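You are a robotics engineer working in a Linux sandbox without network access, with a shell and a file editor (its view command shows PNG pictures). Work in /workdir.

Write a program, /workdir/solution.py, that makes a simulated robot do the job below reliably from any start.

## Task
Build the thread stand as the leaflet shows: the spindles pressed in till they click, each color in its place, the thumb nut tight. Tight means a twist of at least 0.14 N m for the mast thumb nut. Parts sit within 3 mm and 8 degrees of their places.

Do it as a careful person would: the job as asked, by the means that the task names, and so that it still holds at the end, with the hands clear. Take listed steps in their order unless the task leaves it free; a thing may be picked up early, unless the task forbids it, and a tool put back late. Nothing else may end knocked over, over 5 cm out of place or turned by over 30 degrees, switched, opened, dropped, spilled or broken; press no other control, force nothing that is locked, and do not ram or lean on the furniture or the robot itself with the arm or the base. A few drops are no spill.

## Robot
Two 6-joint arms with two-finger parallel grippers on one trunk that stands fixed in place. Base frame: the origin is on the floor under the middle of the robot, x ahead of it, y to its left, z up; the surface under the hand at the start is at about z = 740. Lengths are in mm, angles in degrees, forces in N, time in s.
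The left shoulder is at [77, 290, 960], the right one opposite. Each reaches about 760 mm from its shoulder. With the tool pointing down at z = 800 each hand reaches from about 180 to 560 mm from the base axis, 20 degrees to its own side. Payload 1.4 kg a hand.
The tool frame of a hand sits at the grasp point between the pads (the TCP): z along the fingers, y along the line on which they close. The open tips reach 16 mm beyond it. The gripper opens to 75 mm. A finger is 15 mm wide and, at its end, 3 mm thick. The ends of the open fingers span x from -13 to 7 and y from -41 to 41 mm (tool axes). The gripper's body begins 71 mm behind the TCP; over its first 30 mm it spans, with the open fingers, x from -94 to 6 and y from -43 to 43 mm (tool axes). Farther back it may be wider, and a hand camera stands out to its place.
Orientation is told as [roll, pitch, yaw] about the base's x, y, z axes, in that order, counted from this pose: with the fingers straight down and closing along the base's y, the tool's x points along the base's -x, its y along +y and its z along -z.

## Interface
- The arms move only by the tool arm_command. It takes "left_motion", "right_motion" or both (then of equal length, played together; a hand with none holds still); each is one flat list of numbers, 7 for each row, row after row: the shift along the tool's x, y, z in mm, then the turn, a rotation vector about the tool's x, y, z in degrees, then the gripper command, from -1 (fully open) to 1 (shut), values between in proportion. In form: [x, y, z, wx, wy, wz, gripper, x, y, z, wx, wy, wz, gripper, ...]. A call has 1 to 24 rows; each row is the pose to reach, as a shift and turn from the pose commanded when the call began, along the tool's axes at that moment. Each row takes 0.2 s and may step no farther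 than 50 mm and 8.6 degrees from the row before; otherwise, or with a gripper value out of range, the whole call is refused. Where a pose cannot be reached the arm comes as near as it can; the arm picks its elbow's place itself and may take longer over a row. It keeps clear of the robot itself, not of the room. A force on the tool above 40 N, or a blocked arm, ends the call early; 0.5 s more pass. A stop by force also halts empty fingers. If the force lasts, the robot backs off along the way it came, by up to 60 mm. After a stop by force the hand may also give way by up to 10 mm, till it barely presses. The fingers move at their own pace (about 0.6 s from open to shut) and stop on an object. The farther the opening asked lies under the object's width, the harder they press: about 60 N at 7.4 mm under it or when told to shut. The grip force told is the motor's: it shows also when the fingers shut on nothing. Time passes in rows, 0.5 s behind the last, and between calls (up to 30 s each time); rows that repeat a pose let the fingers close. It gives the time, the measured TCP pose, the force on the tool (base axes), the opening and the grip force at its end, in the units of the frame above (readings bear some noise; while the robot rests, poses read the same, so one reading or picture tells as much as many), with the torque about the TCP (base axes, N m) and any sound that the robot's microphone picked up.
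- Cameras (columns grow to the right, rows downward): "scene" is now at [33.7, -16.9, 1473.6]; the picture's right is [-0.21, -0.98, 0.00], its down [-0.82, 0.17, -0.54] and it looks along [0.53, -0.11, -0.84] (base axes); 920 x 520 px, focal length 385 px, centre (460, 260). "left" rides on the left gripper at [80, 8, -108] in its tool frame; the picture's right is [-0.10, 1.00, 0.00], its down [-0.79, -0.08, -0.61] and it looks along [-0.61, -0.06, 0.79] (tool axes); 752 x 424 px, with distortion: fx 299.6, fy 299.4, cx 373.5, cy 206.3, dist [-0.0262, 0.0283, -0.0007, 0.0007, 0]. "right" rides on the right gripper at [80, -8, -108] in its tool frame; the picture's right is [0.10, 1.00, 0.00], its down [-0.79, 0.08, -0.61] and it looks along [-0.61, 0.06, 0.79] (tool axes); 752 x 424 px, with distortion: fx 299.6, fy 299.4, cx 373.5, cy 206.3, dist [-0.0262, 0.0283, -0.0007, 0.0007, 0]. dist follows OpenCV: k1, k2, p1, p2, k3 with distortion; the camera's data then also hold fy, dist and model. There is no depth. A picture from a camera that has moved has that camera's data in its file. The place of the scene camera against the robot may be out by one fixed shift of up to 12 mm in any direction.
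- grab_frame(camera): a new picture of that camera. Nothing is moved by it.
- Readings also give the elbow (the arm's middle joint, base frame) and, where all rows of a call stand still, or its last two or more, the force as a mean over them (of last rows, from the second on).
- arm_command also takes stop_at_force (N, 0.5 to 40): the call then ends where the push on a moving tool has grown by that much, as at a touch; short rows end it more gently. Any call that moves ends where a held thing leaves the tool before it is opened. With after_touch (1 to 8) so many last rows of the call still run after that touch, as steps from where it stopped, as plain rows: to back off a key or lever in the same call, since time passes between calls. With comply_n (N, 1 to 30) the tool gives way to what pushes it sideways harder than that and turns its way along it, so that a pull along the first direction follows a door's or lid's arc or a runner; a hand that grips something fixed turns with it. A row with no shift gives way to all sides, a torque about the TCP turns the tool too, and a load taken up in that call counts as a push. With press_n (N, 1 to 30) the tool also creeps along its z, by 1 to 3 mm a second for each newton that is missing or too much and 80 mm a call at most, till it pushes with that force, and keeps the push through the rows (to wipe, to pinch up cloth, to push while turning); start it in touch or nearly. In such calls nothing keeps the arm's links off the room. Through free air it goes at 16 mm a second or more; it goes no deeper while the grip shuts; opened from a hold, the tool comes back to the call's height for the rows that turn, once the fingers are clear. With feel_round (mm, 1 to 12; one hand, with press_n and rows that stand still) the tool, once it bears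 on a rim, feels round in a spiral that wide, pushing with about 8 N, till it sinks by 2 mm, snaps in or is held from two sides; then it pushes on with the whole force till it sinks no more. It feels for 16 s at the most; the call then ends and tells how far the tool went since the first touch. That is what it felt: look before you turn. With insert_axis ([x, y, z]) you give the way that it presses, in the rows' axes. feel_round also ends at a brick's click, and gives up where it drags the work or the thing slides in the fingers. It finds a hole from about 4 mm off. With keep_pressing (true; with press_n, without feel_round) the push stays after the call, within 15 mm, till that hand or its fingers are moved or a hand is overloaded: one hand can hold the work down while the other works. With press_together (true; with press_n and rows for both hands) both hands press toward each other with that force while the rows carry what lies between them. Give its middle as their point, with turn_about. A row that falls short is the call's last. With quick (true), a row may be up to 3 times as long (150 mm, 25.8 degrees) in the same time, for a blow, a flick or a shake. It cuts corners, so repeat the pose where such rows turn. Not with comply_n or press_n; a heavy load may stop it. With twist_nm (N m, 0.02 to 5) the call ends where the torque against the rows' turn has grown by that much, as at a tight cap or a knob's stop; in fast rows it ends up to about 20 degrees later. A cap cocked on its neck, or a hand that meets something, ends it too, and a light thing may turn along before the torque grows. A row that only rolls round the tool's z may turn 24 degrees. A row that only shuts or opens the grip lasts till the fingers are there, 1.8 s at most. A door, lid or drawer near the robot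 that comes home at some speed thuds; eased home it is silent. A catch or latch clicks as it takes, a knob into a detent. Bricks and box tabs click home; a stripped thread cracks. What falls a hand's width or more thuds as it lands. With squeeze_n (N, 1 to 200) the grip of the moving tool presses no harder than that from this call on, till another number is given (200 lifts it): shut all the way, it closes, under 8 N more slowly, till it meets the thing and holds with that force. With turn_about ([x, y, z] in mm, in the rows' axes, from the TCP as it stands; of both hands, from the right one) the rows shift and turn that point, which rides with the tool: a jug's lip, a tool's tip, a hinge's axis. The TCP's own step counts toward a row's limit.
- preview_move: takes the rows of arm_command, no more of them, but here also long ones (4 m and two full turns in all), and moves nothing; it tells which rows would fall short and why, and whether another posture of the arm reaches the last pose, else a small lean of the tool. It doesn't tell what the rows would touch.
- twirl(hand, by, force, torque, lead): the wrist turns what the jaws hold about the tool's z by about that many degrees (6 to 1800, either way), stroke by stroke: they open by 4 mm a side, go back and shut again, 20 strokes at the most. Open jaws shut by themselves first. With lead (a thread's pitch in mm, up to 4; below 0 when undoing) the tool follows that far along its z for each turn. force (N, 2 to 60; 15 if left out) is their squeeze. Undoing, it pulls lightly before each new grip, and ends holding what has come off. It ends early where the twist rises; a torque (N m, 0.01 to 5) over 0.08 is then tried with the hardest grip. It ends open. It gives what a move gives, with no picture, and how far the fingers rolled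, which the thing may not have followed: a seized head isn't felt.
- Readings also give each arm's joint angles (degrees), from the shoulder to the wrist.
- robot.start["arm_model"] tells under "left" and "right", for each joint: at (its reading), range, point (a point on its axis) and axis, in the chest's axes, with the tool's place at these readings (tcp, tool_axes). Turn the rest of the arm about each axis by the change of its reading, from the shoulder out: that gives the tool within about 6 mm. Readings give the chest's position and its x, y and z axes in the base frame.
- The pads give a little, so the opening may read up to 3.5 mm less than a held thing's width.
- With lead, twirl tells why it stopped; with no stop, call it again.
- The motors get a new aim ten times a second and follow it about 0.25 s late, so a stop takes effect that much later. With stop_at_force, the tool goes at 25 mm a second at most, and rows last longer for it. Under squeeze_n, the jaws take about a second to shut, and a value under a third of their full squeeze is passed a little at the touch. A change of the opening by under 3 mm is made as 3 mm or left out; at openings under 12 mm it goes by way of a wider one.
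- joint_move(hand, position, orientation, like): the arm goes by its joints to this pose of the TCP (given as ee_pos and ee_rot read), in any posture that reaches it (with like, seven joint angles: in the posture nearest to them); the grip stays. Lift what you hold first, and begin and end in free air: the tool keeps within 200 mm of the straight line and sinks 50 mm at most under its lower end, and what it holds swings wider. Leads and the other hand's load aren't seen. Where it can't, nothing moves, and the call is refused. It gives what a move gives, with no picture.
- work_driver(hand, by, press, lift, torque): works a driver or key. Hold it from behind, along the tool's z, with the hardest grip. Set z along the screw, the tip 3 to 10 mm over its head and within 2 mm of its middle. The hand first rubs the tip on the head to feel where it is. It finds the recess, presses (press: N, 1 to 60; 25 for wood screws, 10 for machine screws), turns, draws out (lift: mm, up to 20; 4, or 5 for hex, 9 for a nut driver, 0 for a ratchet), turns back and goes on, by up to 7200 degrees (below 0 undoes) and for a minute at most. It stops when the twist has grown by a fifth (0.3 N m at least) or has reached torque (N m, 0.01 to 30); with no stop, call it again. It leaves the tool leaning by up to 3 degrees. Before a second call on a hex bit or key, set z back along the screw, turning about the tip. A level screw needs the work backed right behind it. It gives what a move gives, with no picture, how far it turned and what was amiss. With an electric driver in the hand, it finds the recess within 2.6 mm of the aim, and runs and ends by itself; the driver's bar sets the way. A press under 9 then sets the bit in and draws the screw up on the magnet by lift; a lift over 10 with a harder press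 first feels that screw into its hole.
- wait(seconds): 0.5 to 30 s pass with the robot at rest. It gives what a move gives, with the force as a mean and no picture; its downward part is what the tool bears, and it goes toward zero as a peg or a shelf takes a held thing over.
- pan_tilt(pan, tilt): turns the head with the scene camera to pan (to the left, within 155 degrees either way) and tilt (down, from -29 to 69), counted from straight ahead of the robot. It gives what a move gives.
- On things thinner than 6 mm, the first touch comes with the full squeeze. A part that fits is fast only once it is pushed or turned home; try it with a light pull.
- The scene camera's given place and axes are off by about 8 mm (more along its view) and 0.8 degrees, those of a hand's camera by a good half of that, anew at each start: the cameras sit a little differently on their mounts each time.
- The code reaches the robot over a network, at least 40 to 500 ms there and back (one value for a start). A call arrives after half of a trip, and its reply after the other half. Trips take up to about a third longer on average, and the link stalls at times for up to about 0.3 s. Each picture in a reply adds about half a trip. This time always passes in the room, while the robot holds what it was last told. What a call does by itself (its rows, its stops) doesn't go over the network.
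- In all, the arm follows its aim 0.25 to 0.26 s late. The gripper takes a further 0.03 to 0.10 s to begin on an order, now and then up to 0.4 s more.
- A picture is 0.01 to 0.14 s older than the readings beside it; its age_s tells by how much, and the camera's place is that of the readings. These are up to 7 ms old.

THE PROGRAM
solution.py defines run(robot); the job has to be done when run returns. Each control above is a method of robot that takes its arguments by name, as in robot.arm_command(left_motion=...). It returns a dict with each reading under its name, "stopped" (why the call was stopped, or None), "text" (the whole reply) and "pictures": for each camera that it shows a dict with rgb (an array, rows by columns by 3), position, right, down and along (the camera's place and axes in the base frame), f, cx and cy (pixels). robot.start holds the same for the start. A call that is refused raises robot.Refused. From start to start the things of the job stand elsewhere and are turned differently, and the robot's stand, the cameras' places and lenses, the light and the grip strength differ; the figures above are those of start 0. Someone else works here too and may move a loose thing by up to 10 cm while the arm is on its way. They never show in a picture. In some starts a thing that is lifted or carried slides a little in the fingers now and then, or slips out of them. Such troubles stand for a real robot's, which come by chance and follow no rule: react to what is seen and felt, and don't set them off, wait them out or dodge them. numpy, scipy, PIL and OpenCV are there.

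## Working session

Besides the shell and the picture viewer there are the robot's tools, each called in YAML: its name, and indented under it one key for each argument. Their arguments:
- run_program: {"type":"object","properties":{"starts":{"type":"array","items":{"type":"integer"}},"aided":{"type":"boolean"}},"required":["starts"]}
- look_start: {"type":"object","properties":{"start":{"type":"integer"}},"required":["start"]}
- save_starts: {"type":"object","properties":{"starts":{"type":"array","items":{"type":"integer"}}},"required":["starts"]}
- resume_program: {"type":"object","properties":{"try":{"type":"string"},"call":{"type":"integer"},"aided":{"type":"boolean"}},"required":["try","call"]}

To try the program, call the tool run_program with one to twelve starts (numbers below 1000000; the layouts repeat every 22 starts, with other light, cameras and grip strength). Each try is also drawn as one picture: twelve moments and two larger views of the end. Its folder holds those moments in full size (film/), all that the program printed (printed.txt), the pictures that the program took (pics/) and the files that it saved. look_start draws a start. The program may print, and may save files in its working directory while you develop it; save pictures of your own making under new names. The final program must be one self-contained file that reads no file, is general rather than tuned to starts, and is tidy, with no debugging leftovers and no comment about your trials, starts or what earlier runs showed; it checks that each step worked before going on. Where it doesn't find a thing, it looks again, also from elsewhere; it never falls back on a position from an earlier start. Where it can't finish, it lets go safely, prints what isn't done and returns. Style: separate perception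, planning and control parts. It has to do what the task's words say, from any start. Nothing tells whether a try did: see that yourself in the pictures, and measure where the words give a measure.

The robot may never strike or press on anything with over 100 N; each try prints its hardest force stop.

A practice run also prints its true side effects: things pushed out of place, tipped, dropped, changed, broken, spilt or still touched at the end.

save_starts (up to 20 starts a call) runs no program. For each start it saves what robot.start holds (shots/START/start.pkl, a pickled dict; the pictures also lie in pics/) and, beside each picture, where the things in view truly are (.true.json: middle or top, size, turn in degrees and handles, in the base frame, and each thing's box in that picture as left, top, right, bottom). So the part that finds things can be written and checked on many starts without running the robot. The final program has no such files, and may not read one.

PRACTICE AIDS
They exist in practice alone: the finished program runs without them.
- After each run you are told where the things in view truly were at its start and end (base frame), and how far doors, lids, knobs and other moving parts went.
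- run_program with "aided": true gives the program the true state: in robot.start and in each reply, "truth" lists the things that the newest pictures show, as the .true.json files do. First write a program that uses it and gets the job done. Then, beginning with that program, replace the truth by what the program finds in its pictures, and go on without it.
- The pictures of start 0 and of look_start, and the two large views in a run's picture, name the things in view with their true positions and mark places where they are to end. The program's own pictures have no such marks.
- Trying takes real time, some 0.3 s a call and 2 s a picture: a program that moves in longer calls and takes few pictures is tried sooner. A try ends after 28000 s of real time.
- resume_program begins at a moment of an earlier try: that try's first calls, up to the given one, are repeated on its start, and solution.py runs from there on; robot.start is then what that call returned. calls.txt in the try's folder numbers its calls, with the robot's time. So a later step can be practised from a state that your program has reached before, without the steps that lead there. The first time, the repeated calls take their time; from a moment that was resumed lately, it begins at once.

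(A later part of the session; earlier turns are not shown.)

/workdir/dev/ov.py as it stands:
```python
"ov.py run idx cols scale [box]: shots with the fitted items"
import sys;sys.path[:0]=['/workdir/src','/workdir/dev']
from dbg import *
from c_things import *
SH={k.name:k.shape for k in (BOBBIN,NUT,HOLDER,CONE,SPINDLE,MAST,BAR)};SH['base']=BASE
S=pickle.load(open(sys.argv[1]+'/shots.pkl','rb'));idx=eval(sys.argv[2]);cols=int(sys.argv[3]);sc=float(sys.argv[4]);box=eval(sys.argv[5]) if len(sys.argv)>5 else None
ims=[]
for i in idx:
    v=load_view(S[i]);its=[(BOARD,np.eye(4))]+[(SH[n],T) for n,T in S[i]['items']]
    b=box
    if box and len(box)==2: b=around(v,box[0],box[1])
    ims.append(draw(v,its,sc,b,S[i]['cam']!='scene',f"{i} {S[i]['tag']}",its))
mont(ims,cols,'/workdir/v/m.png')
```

```bash
cd /workdir; cat src/m_fitting_in.py src/n_job.py
```

```text
import numpy as np
from l_finding import *
from tracing import trace

# ======================================================================== control: putting the parts together

TIGHT = 0.2  # N m


def line_up(world, arm, place):
    """Sets the held part right over its place, as both hands' cameras see it. Gives the pose that it is to go down to."""
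    part, entry = arm.held, ENTRY[arm.held.kind]
    goal = world.pose_of(place)
    if norm(place_of(part.T) - place_of(raised(goal, entry + HOVER))) > 15:
        carry_over(world, arm, goal, entry + HOVER + 10)
    foot = apply(goal, (entry + part.shape.bounds[0][2] + HOVER) * Z)
    sights, is_pinned = [foot - place_of(arm.tool @ arm.mount)], False
    for attempt in range(4):
        if not is_pinned:
            helper = post_lookout(world, [other_arm(world, arm)], foot, subjects=[part, place.host], sights=sights,
                                  elevation=35.0, distance=180.0)
        seen = see_held(world, arm, helper)
        if seen is None:
            raise Mishap(f"the {part.name} doesn't show in the hand")
        sights = (sights if attempt else []) + seen
        if attempt > 1 and not sights:
            raise Mishap("the stand isn't where it was")
        is_pinned = attempt > 1 or any(35 < angle_between(a, b) < 145 for a in sights for b in sights)
        goal = part.kind.like(world.pose_of(place), part.T)
        miss = difference(raised(goal, entry + HOVER), part.T)
        trace("line_up", arm, part, miss, is_pinned)
        arm.settle(raised(goal, entry + HOVER))
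        if attempt and is_pinned and norm(miss[:2]) < 3 and norm(miss[3:]) < 2.5:
            break
    return goal


def tap_in(arm, goal, force=2.5):
    """Lowers the held part onto its entry, in the middle and then round it, till it goes in. Else it lifts it off."""
    entry, axis = ENTRY[arm.held.kind], axis_of(goal)
    spots = [np.zeros(3)] * 3 + list(1.1 * heading(np.arange(5) * 144)) + list(2.2 * heading(30 + np.arange(7) * 154))
    way = (place_of(raised(goal, entry - 1.5)) - place_of(arm.lead)) * (0.7, 0.7, 1)
    touching = nudged(arm.aim, difference(arm.calibration.reading_for(shifted(arm.tool, way)), arm.reading))
    above = arm.aim
    for spot in spots:
        descent = nudged(above, np.outer(eased(norm(place_of(touching - above)) / 3), difference(touching, above)))
        arm.must_play(np.r_[[above], descent, arm.loaded(touching, -force * np.outer((0.35, 0.7, 1), axis))])
        trace("bear", arm, goal)
        if height_over(goal, arm.lead) < entry - 2.5:
            return True
        landed = place_of(arm.lead) - place_of(raised(goal, height_over(goal, arm.lead)))
        touching = shifted(touching, 0.8 * (spot - landed))
        above = shifted(touching, 6 * axis)
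    arm.glide(shifted(arm.tool, HOVER * axis), pace=3.0)
    return False


def rub(arm, goal, sideways, twist=0.0, down=3.0):
    """Presses the held part down lightly, pushing it round in a growing circle and turning it to and fro."""
    angles = 45.0 * np.arange(1, 25)
    size = np.minimum(np.linspace(0.5, 1.2, 24), np.linspace(6, 0, 24)).clip(max=1)
    start = nudged(arm.reading, np.r_[place_of(arm.aim - arm.reading) * (0.5, 0.5, 0), 0, 0, 0])
    axis = axis_of(goal) @ axes_of(arm.calibration.robot_base)
    pivot = apply(arm.reading, place_of(arm.in_hand))
    turned = pivoted(start, turn_about(axis, twist * size * np.sin(np.radians(angles * 2 / 3))), pivot)
    arm.must_play(arm.loaded(turned, sideways * size[:, None] * heading(angles) - down * axis_of(goal)))
    trace("rub", arm, goal)


def slide_home(arm, goal, twist=0.0):
    """Lowers a part that has entered till it sits. Tells whether it does."""
    arm.glide(shifted(arm.tool, -height_over(goal, arm.lead) * axis_of(goal)), pace=6.0, force=-1.5 * axis_of(goal))
    trace("slid", arm, goal)
    for down in (3.0, 5.0, 8.0):
        if height_over(goal, arm.lead) < 1.5:
            break
        rub(arm, goal, 2.0, twist, down)
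    return height_over(goal, arm.lead) < 3.0


def click_in(arm, goal):
    """Pushes the held part down its axis, harder each time, till it clicks. Tells whether it did."""
    shares = np.r_[eased(7), 1, 1, 1, 1 - eased(4)]
    for force in (24, 30, 35):
        arm.link.heard.clear()
        stopped = arm.play(arm.loaded(arm.reading, -np.outer(np.maximum(shares * force, 3), axis_of(goal))))
        trace("pressed", arm, goal, stopped)
        if any("snap" in sound or "click" in sound for sound in arm.link.heard):
            return True
    return False


def put_in(world, arm, place):
    """Fits the held part to its place and lets go."""
    part = arm.held
    for _ in range(2):
        goal = line_up(world, arm, place)
        has_entered = tap_in(arm, goal)
        world.base_was_touched()
        if has_entered:
            break
    else:
        raise Mishap(f"the {part.name} doesn't go in")
    if part.kind is SPINDLE and not click_in(arm, goal):
        raise Mishap("the spindle doesn't click")
    if part.kind is not SPINDLE and not slide_home(arm, goal, 0.0 if part.kind.round else 3.0):
        raise Mishap(f"the {part.name} sticks on its way in")
    let_go(arm)


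def centre_bar(world, bar, bias=0.0):
    """Turns the bar square to the base within its play, by shutting two fingers on one of its wires."""
    goal = pose(turn_about(Z, bias) @ axes_of(world.base), place_of(bar.T))
    plan = plan_pinch(world, bar, goal)
    if plan is None:
        raise Mishap("no hand can get at the guide bar's wires")
    arm, tool = plan
    park(world, other_arm(world, arm))
    arm.open_to(PINCH_OPENING)
    travel(world, arm, backed(tool, BACK_OFF))
    for distance in (20, 0):
        see_stand(world, arm)
        tool = shifted(tool, place_of(bar.T) - place_of(goal))
        goal = pose(axes_of(goal), place_of(bar.T))
        arm.glide(backed(tool, distance), pace=5.0)
    arm.settle(tool, across=0.8, along=3.0)
    arm.close(20)
    arm.open_to(PINCH_OPENING)
    arm.glide(backed(tool, BACK_OFF), pace=6.0)
    see_stand(world, arm)
    trace("note", "bar", bar_skew(world, bar))


def bar_skew(world, bar):
    return difference(bar.T, world.base)[5]


class Screwing:
    """Turns the nut on its thread, stroke by stroke."""

    OPENING = 42.0

    def __init__(self, world, nut):
        self.world, self.nut, self.bar = world, nut, nut.place.host
        plan = plan_strokes(world, nut)
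        if plan is None:
            raise Mishap("no hand can turn the thumb nut")
        self.arm, self.grip, self.first, self.last = plan

    def _tools(self, angles):
        return pose(turn_about(Z, angles), place_of(self.nut.T)) @ self.grip.holding

    @property
    def gap(self):
        return height_over(self.bar.T, self.nut.T) - BAR_THICKNESS

    def look(self):
        if not see_stand(self.world, self.arm, self.nut):
            raise Mishap("the thumb nut doesn't show on the mast")
        self.nut.place.offset = at(0, 0, BAR_THICKNESS + self.gap)
        trace("gap", self)

    def approach(self):
        park(self.world, other_arm(self.world, self.arm))
        self.arm.open_to(self.OPENING)
        travel(self.world, self.arm, backed(self._tools(self.first), BACK_OFF))
        for distance in (20, 0):
            self.look()
            self.arm.glide(backed(self._tools(self.first), distance), pace=5.0)

    def leave(self):
        self.arm.glide(backed(self.arm.tool, BACK_OFF), pace=6.0)

    def stroke(self, squeeze, torque, span):
        """Grips the nut, turns it by span degrees at most and goes back. Tells whether it resisted with the torque."""
        arm, start = self.arm, self._tools(self.first)
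        arm.settle(start, across=1.5, along=1.5, tries=3)
        angles = self.first + max(self.last - self.first, -span) * eased(13.3)
        aims = arm.calibration.reading_for(self._tools(angles))
        has_resisted = arm.close_and_twist(squeeze, aims, torque)
        trace("stroke", self, squeeze, has_resisted)
        if abs(arm.opening - self.grip.width) > 5:
            raise Mishap("the fingers missed the thumb nut")
        reached = norm(difference(aims, arm.reading)[:, 3:]).argmin()
        arm.open_to(self.OPENING, aims[reached::-1])
        return has_resisted

    def run_down(self, gap):
        """Spins the nut with a light grip till it is within gap mm of the bar, or resists."""
        for _ in range(14):
            self.look()
            strokes = int(np.clip((self.gap - gap) / 0.5, 1, 4))
            if self.gap < gap or any(self.stroke(20, 0.11, 120) for _ in range(strokes)) and self.gap < 1.5:
                return
        raise Mishap("the thumb nut doesn't go down its thread")

    def tighten(self):
        """Turns the nut home, then on in short strokes till it resists with well over the twist that is asked for."""
        for _ in range(10):
            if self.stroke(20, 0.11, 120):
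                break
            self.look()
        for squeeze in (32, 32, 32, 38, 38, 44, 44, 50, 50, 60):
            self.look()
            if self.stroke(squeeze, TIGHT, 25):
                return self.look()
        raise Mishap("the thumb nut doesn't get tight")
import numpy as np
from m_fitting_in import *
from tracing import trace

# ======================================================================== the job

ATTEMPTS = 7


class Job:
    """Builds the stand in the leaflet's order, and keeps a list of what is still to do."""

    def __init__(self, robot):
        self.link, self.world = Link(robot), World()
        self.world.arms = [Arm(self.link, "left"), Arm(self.link, "right")]
        self.to_do = ["bobbin", "mast", "spindles", "cone holders", "cones", "guide bar", "thumb nut on", "thumb nut tight"]
        self.awkward = []

    def run(self):
        world = self.world
        colours = self.get_ready()
        self.fit(BOBBIN, [Place(BOBBIN_SEAT)])
        mast, = self.fit(MAST, [Place(MAST_SEAT)])
        spindles = self.fit(SPINDLE, [Place(seat) for seat in SPINDLE_SEATS])
        holders = self.fit(HOLDER, [Place(at(0, 0, COLLAR), spindle) for spindle in spindles])
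        self.fit(CONE, [Place(at(0, 0, FLANGE), holder) for holder in holders], colours)
        bar, = self.fit(BAR, [Place(at(0, 0, MAST_SHOULDER), mast)])
        nut, = self.fit(NUT, [Place(at(0, 0, BAR_THICKNESS + THREAD_START), bar)])
        self.persist(self.screw_down, nut, bar)
        self.to_do.pop(0)

    def get_ready(self):
        """Finds everything. Gives the cones' colours from left to right."""
        world = self.world
        for arm in world.arms:
            arm.jump(parking_reading(arm))
        colours = survey_room(self.link, world)
        loose = [*(Part(CONE, colour=colour) for colour in colours), Part(NUT), *(Part(HOLDER) for _ in range(3)), Part(BOBBIN)]
        world.parts = [Part(MAST, MAST_ON_BEARERS, 1.0), Part(BAR, BAR_ON_BEARERS, 1.0),
                       *(Part(SPINDLE, seat, 1.0) for seat in RACK_SEATS), *loose]
        find_stand(world)
        spot_parts(world)
        for arm in world.arms:
            self.persist(calibrate, world, arm)
        for part in sorted(world.placed(), key=lambda part: -part.middle[1]):
            if part.doubt > 2 and not self.persist(locate, world, part):
                part.T = None
        for part in loose:
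            self.persist(make_sure_of, world, part)
        stand = [(shape, world.base @ T) for shape, T in FINISHED_STAND]
        self.awkward = [part for part in loose if part.kind is not BOBBIN and not stays_handy(world, part, stand)]
        trace("step", self, "ready")
        return colours

    def persist(self, action, *arguments):
        """Does the action, putting things right and trying again where it goes wrong."""
        for attempt in range(ATTEMPTS):
            try:
                if attempt:
                    self.recover(attempt)
                return action(*arguments)
            except Mishap as mishap:
                trace("mishap", self, mishap)
                last = mishap
        raise last

    def recover(self, attempt):
        """Draws the hands back and finds the stand again; every other time, a held part is put down."""
        world = self.world
        for arm in world.arms:
            withdraw(world, arm)
        find_stand(world)
        for arm in world.arms:
            if arm.held and attempt % 2 == 0:
                put_aside(world, arm)

    def fit(self, kind, places, colours=None):
        """Puts a part of the kind at each of the places. Gives the parts."""
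        parts = []
        for place, colour in zip(places, colours or [None] * len(places)):
            candidates = [part for part in self.world.parts if part.kind is kind and part.colour == colour and not part.place]
            part = min(candidates, key=lambda part: (part not in self.awkward, -part.middle[1] if part.T is not None else np.inf))
            self.awkward = [other for other in self.awkward if other is not part and not self.persist(self.move_aside, other)]
            self.persist(self.install, part, place)
            parts.append(part)
            trace("step", self, part.name)
        self.to_do.pop(0)
        return parts

    def move_aside(self, part):
        """Moves a part to a free spot if a hand can get at it. Tells whether it could."""
        make_sure_of(self.world, part)
        transfer = plan_staging(self.world, part)
        trace("plan", part, transfer)
        if transfer:
            if not transfer.arm.held:
                take(self.world, part, transfer)
            set_down(self.world, transfer.arm, transfer.goal)
        return transfer is not None

    def fetch(self, part, place):
        """Gets the part into a hand that can bring it to its place, by way of free spots if need be. Gives that arm."""
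        world = self.world
        for _ in range(5):
            make_sure_of(world, part)
            goal, rise = world.pose_of(place), ENTRY[part.kind] + HOVER
            transfer = plan_transfer(world, part, goal, rise + 10)
            trace("plan", part, transfer)
            if transfer is None:
                self.make_room(part)
                continue
            is_threaded = norm(place_of(part.T - goal)[:2]) < 5
            take(world, part, transfer, rise - height_over(goal, part.T) if is_threaded else LIFT)
            if transfer.final:
                return transfer.arm
            set_down(world, transfer.arm, transfer.goal)
        raise Mishap(f"no hand can bring the {part.name} to its place")

    def make_room(self, part):
        neighbours = [other for other in self.world.placed(part) if other.kind.round and not other.place
                      and other.kind is not SPINDLE and norm(other.middle - part.middle) < 120]
        if not any(self.move_aside(other) for other in sorted(neighbours, key=lambda other: norm(other.middle - part.middle))):
            part.doubt = 8.0
            raise Mishap(f"no hand can get at the {part.name}")

    def install(self, part, place):
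        world = self.world
        arm = next((arm for arm in world.arms if arm.held is part), None) or self.fetch(part, place)
        put_in(world, arm, place)
        if not sits_in_place(world, world.arms, part, place):
            part.level, part.doubt = False, 2.0
            raise Mishap(f"the {part.name} doesn't sit in its place")
        world.seat(part, place)

    def screw_down(self, nut, bar):
        screwing = Screwing(self.world, nut)
        screwing.approach()
        screwing.run_down(1.0)
        if abs(bar_skew(self.world, bar) - 1) > 1.5:
            screwing.leave()
            centre_bar(self.world, bar, 1.5)
            screwing.approach()
        trace("step", self, "run down")
        screwing.tighten()
        screwing.leave()

    def finish(self):
        """Puts down what is still held, and takes the hands away."""
        for arm in self.world.arms:
            try:
                withdraw(self.world, arm)
                if arm.held:
                    put_aside(self.world, arm)
                park(self.world, arm)
            except Mishap as mishap:
                print(f"The {arm.name} hand couldn't be cleared: {mishap}.")


def run(robot):
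    job = Job(robot)
    try:
        job.run()
        print("The thread stand is built.")
    except Mishap as mishap:
        print(f"Stopped: {mishap}. Not done: {', '.join(job.to_do)}.")
    finally:
        job.finish()
```

```bash
cd /workdir; cat dev/solution_dev.py dev/tracing.py dev/lg.sh dev/cp.py dev/ed.py
```

```text
import sys;sys.path[:0]=['/workdir/src','/workdir/dev']
import n_job,tracing,traceback
def run(robot):
    try: n_job.run(tracing.Spy(robot))
    except Exception: tracing.log(traceback.format_exc());print(traceback.format_exc())
    finally: tracing.log('END',tracing.STATE['clock']);tracing.save()
"development traces"
import time,pickle,numpy as np,cv2,traceback,sys
np.set_printoptions(precision=2,suppress=True,linewidth=200)
from a_geometry import *
STATE={'truth':[],'n':0,'origin':np.zeros(3),'file':None,'t0':time.time(),'clock':0}
SHOTS=[]
def log(*a):
    if STATE['file'] is None: STATE['file']=open('log.txt','w',buffering=1)
    print(f"#{STATE['n']}",*a,file=STATE['file'])
NAMES={'bobbin':'wound bobbin','thumb nut':'mast thumb nut','mast':'square mast'}
def truth_of(part,T=None):
    T=part.T if T is None else T
    if T is None: return None
    ts=[t for t in STATE['truth'] if 'centre' in t and (t['name']==NAMES.get(part.name,part.name) or part.colour and t['name']==part.colour+' thread cone')]
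    return min(ts,key=lambda t:norm(np.array(t['centre'])-STATE['origin']-apply(T,part.shape.middle))) if ts else None
def err(part,T=None):
    t=truth_of(part,T)
    if not t: return ''
    T=part.T if T is None else T;m=part.shape.middle if part.kind.name!='cone' else np.array([0,0,29.])
    return f"err{(apply(T,m)-(np.array(t['centre'])-STATE['origin'])).round(1)} tilt {angle_between(axis_of(T),Z):.1f}/{t['tilt']}"
def tru(*names): return ' '.join(f"{t['name'].split()[-1]}{np.array(t['centre'])-STATE['origin']} y{t['yaw']} t{t['tilt']}" for t in STATE['truth'] if t['name'] in names)
def dump(view,items,tag):
    SHOTS.append(dict(jpg=cv2.imencode('.png',view.rgb.astype(np.uint8))[1],camera=view.camera,focal=view.focal,centre=view.centre,dist=view.distortion,blocked=np.packbits(view.blocked),tag=f"{tag}#{STATE['n']}",cam='hand',items=items,truth=STATE['truth'],origin=STATE['origin'],occ=[T for s,T in view.occluders]));view.shot=len(SHOTS)-1
def save(): pickle.dump(SHOTS,open('shots.pkl','wb'))
def desc(T):
    z=axis_of(T);return f"az{bearing(z):.0f} tilt{angle_between(z,-Z):.0f} lean{np.degrees(np.arcsin(T[2,1])):.0f}"
def state(arm,goal):
    d=difference(arm.lead,goal);return f"off{d} push{arm.push.round(1)} F{arm.read('ft_force')} w{arm.opening}"
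def checkpoint(job,name):
    from c_things import Kind,Grip,BOBBIN,NUT,HOLDER,CONE,SPINDLE,MAST,BAR
    K=[BOBBIN,NUT,HOLDER,CONE,SPINDLE,MAST,BAR];link=job.link;r=link.robot;link.robot=None;rd=link.readings;link.readings=None
    class P(pickle.Pickler):
        def persistent_id(s,o):
            if isinstance(o,Kind): return ('k',o.name)
            for k in K:
                if o is k.shape: return ('s',k.name)
    P(open(f'cp_{name}.pkl','wb')).dump((job,STATE['origin'],STATE['n']));link.robot=r;link.readings=rd
def restore(robot,path):
    from c_things import BOBBIN,NUT,HOLDER,CONE,SPINDLE,MAST,BAR
    class U(pickle.Unpickler):
        def persistent_load(s,i): k=[k for k in (BOBBIN,NUT,HOLDER,CONE,SPINDLE,MAST,BAR) if k.name==i[1]][0];return k if i[0]=='k' else k.shape
    job,o,STATE['n']=U(open(path,'rb')).load();job.link.robot=Spy(robot);STATE['origin']=o;job.link.readings=robot.start;return job
def trace(what,*a):
    if what=='anchor':
        sg,arm,view,f=a;dump(view,[],arm.name[0]);view.arm=arm
        log('   look',view.shot,arm.name[0],'sup',' '.join(f'{f.support(b):.2f}/{len(f.matches(b))}' for b in sg.bodies if len(f.matches(b))),'ign',len(view.ignored),'tw',f.twists.get(view.freedoms[0],np.zeros(6)).round(1))
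    elif what=='find':
        sg,part,body,f=a
        if f.support()<.4: log('  WEAK find',part.name,'sup %.2f n %d'%(f.support(),len(f.matches())),err(part,f.pose(body)))
        sg.subject=part
    elif what=='recognise':
        r=a[0];part=r.part;b=r.best
        for v in r.views:
            if hasattr(v,'shot'): SHOTS[v.shot]['items']=[i for i in SHOTS[v.shot]['items'] if i[0]=='base']+[(part.kind.name,b.T)]
        log('  recognise',part.name,[getattr(v,'shot',0) for v in r.views],'sup',np.array(b.supports),'lvl',b.is_level,'lead %.2f ev %.0f'%(r.lead,b.evidence),'SURE' if r.is_sure else '-',b.middle.round(),err(part,b.T))
    elif what=='conclude':
        sg,f=a
        for v in sg.views:
            SHOTS[v.shot]['camera']=v.arm.tool@v.arm.mount;SHOTS[v.shot]['items']=[('base',sg.world.base)]+[(p.kind.name,p.T) for p in sg.world.placed()]
        p=getattr(sg,'subject',None)
        if p in sg.parts:
            b=sg.parts[p];log('   fit',p.name,[v.shot for v in sg.views],' '.join(f'{f.support(b,v):.2f}/{len(f.matches(b,v))}' for v in sg.views),f.twists[b.freedoms[0]].round(1),err(p),'base',difference(sg.world.base,np.eye(4))[[0,1,5]].round(1))
    elif what=='lookout': z=axis_of(a[2]);log('   lookout',a[0].name[0],'cost %.1f az %.0f tilt %.0f'%(a[1],bearing(z),angle_between(z,-Z)),place_of(a[2]).round(),'legs',a[3] and len(a[3])-1)
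    elif what=='closed': log('  closed',a[1].name,'w',a[0].opening,'g',a[0].read('grip_force'),'off',difference(a[0].tool,a[2]).round(1))
    elif what=='line_up': log('  line_up',a[1].name,'miss',a[2].round(1),a[3])
    elif what in('bear','turn','rub','slid','pressed'): log(' ',what,state(*a[:2]),*a[2:])
    elif what=='plan':
        p,t=a;log(' PLAN',p.name,p.middle.round(),t and f"{t.arm.name} final={t.final} cost {t.cost:.1f} {desc(p.T@t.tool_on_part)} hold {desc(t.grip.holding)} to {place_of(t.goal).round()}")
    elif what=='set_down': log('  set_down',a[0].name,err(a[0]))
    elif what=='gap': log('  gap %.2f'%a[0].gap,'skew %.1f'%difference(a[0].bar.T,a[0].world.base)[5],tru('mast thumb nut','guide bar','thread stand base'))
    elif what=='stroke': s=a[0];log('  stroke',*a[1:],'turned %.0f'%(bearing(axis_of(s.arm.tool))-s.first),'dz %.1f'%(s.arm.tool-s._tools(s.first))[2,3],'M',s.arm.read('ft_torque'),'w',s.arm.opening)
    elif what=='step': log('STEP',a[1],'clock',STATE['clock'],'real %.0f'%(time.time()-STATE['t0']),'cpu %.0f'%time.process_time());checkpoint(a[0],STATE['n']);save()
    elif what=='mishap': log('MISHAP',a[1],'@',' < '.join(f.name for f in traceback.extract_tb(a[1].__traceback__)[:0:-1]));checkpoint(a[0],STATE['n']);save()
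    else: log(' ',*a)
class Spy:
    KNOWN=('left','right','chest','head','clock','text','truth','pictures','arm_model','taken')
    def __init__(s,robot):
        s.robot=robot;s.start=robot.start;s.Refused=robot.Refused;STATE['truth']=robot.start.get('truth') or [];s.prev={};s.orient()
    def orient(s):
        for t in STATE['truth']:
            if t['name']=='square mast' and not STATE['origin'].any(): b=t['centre'];STATE['origin']=np.array([b[0]-133.5,round((b[1]-185)/10)*10,751.])
    def __getattr__(s,name):
        def call(**k):
            try: r=getattr(s.robot,name)(**k)
            finally: STATE['n']+=1
            STATE['truth']=r.get('truth') or STATE['truth'];STATE['clock']=r.get('clock',STATE['clock']);s.orient()
            if name!='grab_frame':
                extra=[l for l in r['text'].split('\n') if l and not l.startswith(s.KNOWN)]
                if extra: log('  !',name,*[e[:260] for e in extra])
            return r
        return call
#!/bin/bash
# lg.sh [run-glob] [grep -v pattern]
d=$(ls -d /workdir/runs/${1:-*} | tail -1); sed 's/  */ /g; s/\[ /[/g; s/ \]/]/g' $d/log.txt | grep -v "${2:-zzzz}" | cut -c1-${3:-200}
"load a checkpoint offline"
import sys,glob,types
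sys.path[:0]=['/workdir/src','/workdir/dev']
from n_job import *
import tracing,n_job
tracing.STATE['file']=sys.stdout
class Dummy:
    Refused=Exception;start={}
def load(run,n):
    d=sorted(glob.glob(f'/workdir/runs/{run}'))[-1]
    job=tracing.restore(Dummy(),f'{d}/cp_{n}.pkl');return job,job.world
def names(world,*without):
    return ['table','board','bearers','base']+['clutter']*len(world.clutter)+['trunk','beyond']+[p.name for p in world.placed(*without)]+[a.name+x for a in world.arms if a not in without for x in(' hand',' forearm')]
def show_gaps(arm,world,q):
    obs=[(*s,0.) for s in world.supports()]+world.obstacles(arm,arm.held);T=arm.tools_at(q[None]);fg=forearm_gaps(arm,q[None],obs)[:,0]
    print(q.round(),'slack %.0f'%arm.chain.slack(q),place_of(T[0]).round(),[(n,round(float(arm.shape.gaps(T,o,w,40.)[0])),round(float(f)),d) for n,(o,w,d),f in zip(names(world,arm,arm.held),obs,fg) if min(arm.shape.gaps(T,o,w,40.)[0],f)<20+d])
def why(arm,world,part,T,tool,opening,rise):
    hand=hand_shape(arm.side,opening);wo=[part,*world.arms];obs=[(*s,0) for s in world.supports()]+world.obstacles(*wo)
    for n,st in (('at',tool),('back',backed(tool,50)),('up',shifted(tool,rise*Z)),('back20',backed(tool,20))):
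        q=arm.postures_for(st[None]);print(n,q[0].round(),'slack %.1f'%arm.chain.slack(q)[0],'self %.1f'%hand.gaps(st[None],part.shape,T,9.)[0],'fore %.0f'%forearm_gaps(arm,q,obs).min(),[(k,round(float(g),1)) for k,(o,w,d) in zip(names(world,*wo),obs) if (g:=hand.gaps(st[None],o,w,9.)[0])<9])
def sub(path,old,new,count=1):
    s=open(path).read();assert old in s,(path,old);open(path,'w').write(s.replace(old,new,count))
def between(path,a,b,new):
    s=open(path).read();i=s.index(a);j=s.index(b,i) if b else len(s);open(path,'w').write(s[:i]+new+s[j:])
```

```bash
cd /workdir; cat dev/build.py; wc -l dev/fake.py dev/ov.py dev/dbg.py dev/offline.py; sed -n 1,200p dev/fake.py; ls runs/024_start8 | head -30
```

```text
"joins src/ into one self-contained file: build.py [out]"
import sys,glob,re,ast
HEAD='''"""Builds the thread stand as its leaflet shows.

The file goes from geometry and models through perception and planning to control; the job itself comes last.
"""
'''
imports,bodies=set(),[]
for f in sorted(glob.glob('/workdir/src/*.py')):
    lines=[]
    for l in open(f).read().split('\n'):
        if re.match(r'(from|import) ',l):
            if not re.match(r'from ([a-z]_\w+|tracing) import',l): imports.add(l)
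        elif not re.match(r'\s*trace\(',l): lines.append(l)
    bodies.append('\n'.join(lines).strip('\n'))
froms={}
for l in imports:
    if l.startswith('from'): m,n=re.match(r'from (\S+) import (.*)',l).groups();froms.setdefault(m,set()).update(n.split(', '))
every=sorted(l for l in imports if l.startswith('import'))+[f"from {m} import {', '.join(sorted(n))}" for m,n in sorted(froms.items())]
std=[l for l in every if not re.search('numpy|scipy|cv2',l)]
text=HEAD+'\n'+'\n'.join(std)+'\n\n'+'\n'.join(l for l in every if l not in std)+'\n\n'+'\n\n\n'.join(bodies)+'\n'
tree=ast.parse(text);names=[n.name for n in tree.body if isinstance(n,(ast.FunctionDef,ast.ClassDef))]
assert len(names)==len(set(names)),[n for n in names if names.count(n)>1]
defs=[n.name for n in ast.walk(tree) if isinstance(n,(ast.FunctionDef,ast.ClassDef))]+re.findall(r'^([A-Z_]+) =',text,re.M)
print('unused:',[n for n in set(defs) if not n.startswith('__') and n!='run' and len(re.findall(r'\b'+n+r'\b',text))<2])
assert 'trace' not in text
open(sys.argv[1] if len(sys.argv)>1 else '/workdir/solution.py','w').write(text);print(text.count('\n'),'lines; longest',max(map(len,text.split('\n'))))
   75 dev/fake.py
   13 dev/ov.py
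   55 dev/dbg.py
   59 dev/offline.py
  202 total
"kinematic stand-in for the robot, for catching coding errors"
import sys,os,pickle,cv2
sys.path[:0]=['/workdir/src','/workdir/dev']
import e_calibration,c_things
e_calibration.find_camera_mount=lambda v,side,o:c_things.camera_mount(side)
from offline import *
from scipy.spatial.transform import Rotation
TN={BOBBIN:'wound bobbin',NUT:'mast thumb nut',MAST:'square mast'}
COL={BOBBIN:(110,105,115),NUT:(30,30,30),HOLDER:(235,235,235),SPINDLE:(90,90,90),MAST:(120,120,125),BAR:(230,230,230),'red':(160,60,55),'blue':(67,98,150),'yellow':(201,167,60)}
class Fake:
    class Refused(Exception): pass
    def __init__(s,i):
        s.w,s.o=make(i);s.st=pickle.load(open(f'/workdir/shots/{i}/start.pkl','rb'));s.clock=0;s.held={'left':None,'right':None};s.op={'left':75.,'right':75.}
        s.T={h:pose(Rotation.from_euler('xyz',s.st[h+'_ee_rot'],degrees=True).as_matrix()@DOWN,s.st[h+'_ee_pos']) for h in s.op};s.aim=dict(s.T);s.W=at(*-s.o);s.heard='';s.start=s.reply()
    def reply(s):
        r=dict(stopped=None,text=s.heard,clock=s.clock,pictures={});s.heard=''
        for h,T in s.T.items(): r.update({h+'_ee_pos':place_of(T).round(1).tolist(),h+'_ee_rot':Rotation.from_matrix(axes_of(T)@DOWN).as_euler('xyz',degrees=True).round(1).tolist(),h+'_grip_width':s.op[h],h+'_grip_force':0,h+'_ft_force':[0,0,0],h+'_ft_torque':[0,0,0]})
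        r['truth']=[dict(name=p.colour+' thread cone' if p.colour else TN.get(p.kind,p.name),centre=(apply(p.T,(0,0,29) if p.colour else p.shape.middle)+s.o).round().tolist(),yaw=float(bearing(axis_of(p.T))),tilt=round(float(angle_between(axis_of(p.T),Z)))) for p in s.w.parts]
        return r
    def go(s,h,T):
        s.aim[h]=T
        if s.held[h]:
            p,ih=s.held[h];P=s.W@T@ih;seats=[(BOBBIN_SEAT,{BOBBIN:0}),(MAST_SEAT,{MAST:0,BAR:191,NUT:199})]+[(q,{SPINDLE:0,HOLDER:4,CONE:8}) for q in SPINDLE_SEATS]
            for S,d in seats:
                if p.kind in d and norm((P-S)[:2,3])<25 and P[2,3]<S[2,3]+d[p.kind]:
                    if p.kind is SPINDLE and P[2,3]<S[2,3]-20: s.heard='heard: snap'
                    T=shifted(T,place_of(S)+d[p.kind]*Z-place_of(P)) if P[2,3]>S[2,3]+d[p.kind]-5 else s.T[h]
            p.T=s.W@T@ih
        s.T[h]=T
    def joint_move(s,hand,position,orientation,like=None):
        s.go(hand,pose(Rotation.from_euler('xyz',orientation,degrees=True).as_matrix()@DOWN,position));s.clock+=2;return s.reply()
    def pan_tilt(s,pan,tilt): return s.reply()
    def wait(s,seconds): return s.reply()
    def arm_command(s,left_motion=None,right_motion=None,**k):
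        h='left' if left_motion else 'right';R=np.array(left_motion or right_motion).reshape(-1,7);A=s.aim[h];prev=np.eye(4);assert len(R)<=24
        for r in R:
            D=pose(turn(r[3:6]),r[:3]);d=difference(D,prev);prev=D
            if norm(d[:3])>50 or norm(d[3:])>8.6: raise s.Refused(f'row too long {d}')
            s.go(h,A@D)
        want=(1-R[-1,6])/2*75;s.clock+=.2*len(R)+.5
        if s.held[h] and want>s.op[h]:
            p=s.held[h][0];s.held[h]=None
            if p.kind.round and 5<angle_between(axis_of(p.T),Z)<40: p.T=settled(p,p.T)
        if not s.held[h]:
            s.op[h]=want
            if want<1:
                tool=s.W@s.T[h]
                for p in s.w.parts:
                    if min(p.shape.distance(apply(inverse(p.T),apply(tool,[(0,0,z) for z in range(0,15,2)]))))<2:
                        g=min(((g,U) for g in p.kind.grips for U in p.kind.turns),key=lambda gu:np.abs(p.T@gu[1]@gu[0].closing-tool)@[30,30,30,1]@np.ones(4))
                        s.held[h]=(p,inverse(tool)@p.T@g[1]@g[0].closing@inverse(g[0].holding));s.op[h]=g[0].width-1
        return s.reply()
    def grab_frame(s,camera):
        if camera=='scene':
            C=at(34,-17,1474)@pose(turn_about(Y,145)@turn_about(Z,-90));pic=dict(rgb=np.zeros((520,920,3),np.uint8),f=385,cx=460,cy=260)
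        else: C=s.T[camera]@camera_mount(1 if camera=='left' else -1);pic=dict(rgb=np.zeros((424,752,3),np.uint8),f=299.6,fy=299.4,cx=373.5,cy=206.3,dist=[-.0262,.0283,-.0007,.0007,0])
        pic.update(position=C[:3,3],right=C[:3,0],down=C[:3,1],along=C[:3,2]);v=View(pic);v.camera=s.W@C;im=np.zeros((4*pic['rgb'].shape[0],4*pic['rgb'].shape[1],3),np.uint8);im[:]=(150,160,160)
        its=[(BOARD,np.eye(4),(180,160,120),9e3),(BASE,np.eye(4),(120,170,150),8e3)]+[(p.shape,p.T,COL[p.colour or p.kind],None) for p in s.w.parts]+[(gripper_shape(round(s.op[h])),s.W@s.T[h],(40,40,40),None) for h in s.T]
        faces=[]
        for sh,T,c,d in its:
            for cs,pl in zip(sh.corners,sh.solids):
                P=apply(T,cs);e=apply(inverse(T),v.eye)
                for n in pl:
                    if n[:3]@e+n[3]>0:
                        F=P[np.abs(cs@n[:3]+n[3])<.05];L=v.local(F)
                        if len(F)>2 and (L[:,2]>5).all(): faces.append((d-cs[:,2].max() if d else norm(P.mean(0)-v.eye),F,np.array(c)*(.75+.25*(axes_of(T)@n[:3])@unit([-.3,.4,1]))))
        for d,F,c in sorted(faces,key=lambda f:-f[0]):
            H=F[cv2.convexHull(v.project(F).astype(np.float32),returnPoints=False).ravel()];H=np.concatenate([np.linspace(a,b,12) for a,b in zip(H,np.roll(H,-1,0))])
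            cv2.fillPoly(im,[np.rint((v.project(H)*4+1.5)*16).astype(np.int32)],c.tolist(),8,4)
        pic['rgb']=cv2.resize(im,None,fx=.25,fy=.25,interpolation=cv2.INTER_AREA);r=s.reply();r['pictures']={camera:pic};return r
if __name__=='__main__':
    os.makedirs('/tmp/fake',exist_ok=True);os.chdir('/tmp/fake');sys.path.insert(0,'/workdir');import e_calibration,h_control
    for m in(e_calibration,h_control): m.find_camera_mount=lambda v,side,o:camera_mount(side)
    import i_survey;i_survey.read_leaflet=lambda v:(('red','yellow','blue'),Shape().block((280,400),(180,580),(0,280)))
    import solution;solution.run(Fake(int(sys.argv[1])))
calls.txt
cp_119.pkl
cp_188.pkl
cp_221.pkl
cp_255.pkl
cp_289.pkl
cp_325.pkl
cp_362.pkl
cp_400.pkl
cp_434.pkl
cp_450.pkl
cp_453.pkl
cp_49.pkl
cp_491.pkl
cp_526.pkl
cp_558.pkl
cp_561.pkl
cp_580.pkl
cp_617.pkl
cp_711.pkl
cp_83.pkl
film
film.png
log.txt
pics
printed.txt
shots.pkl
solution.py
```

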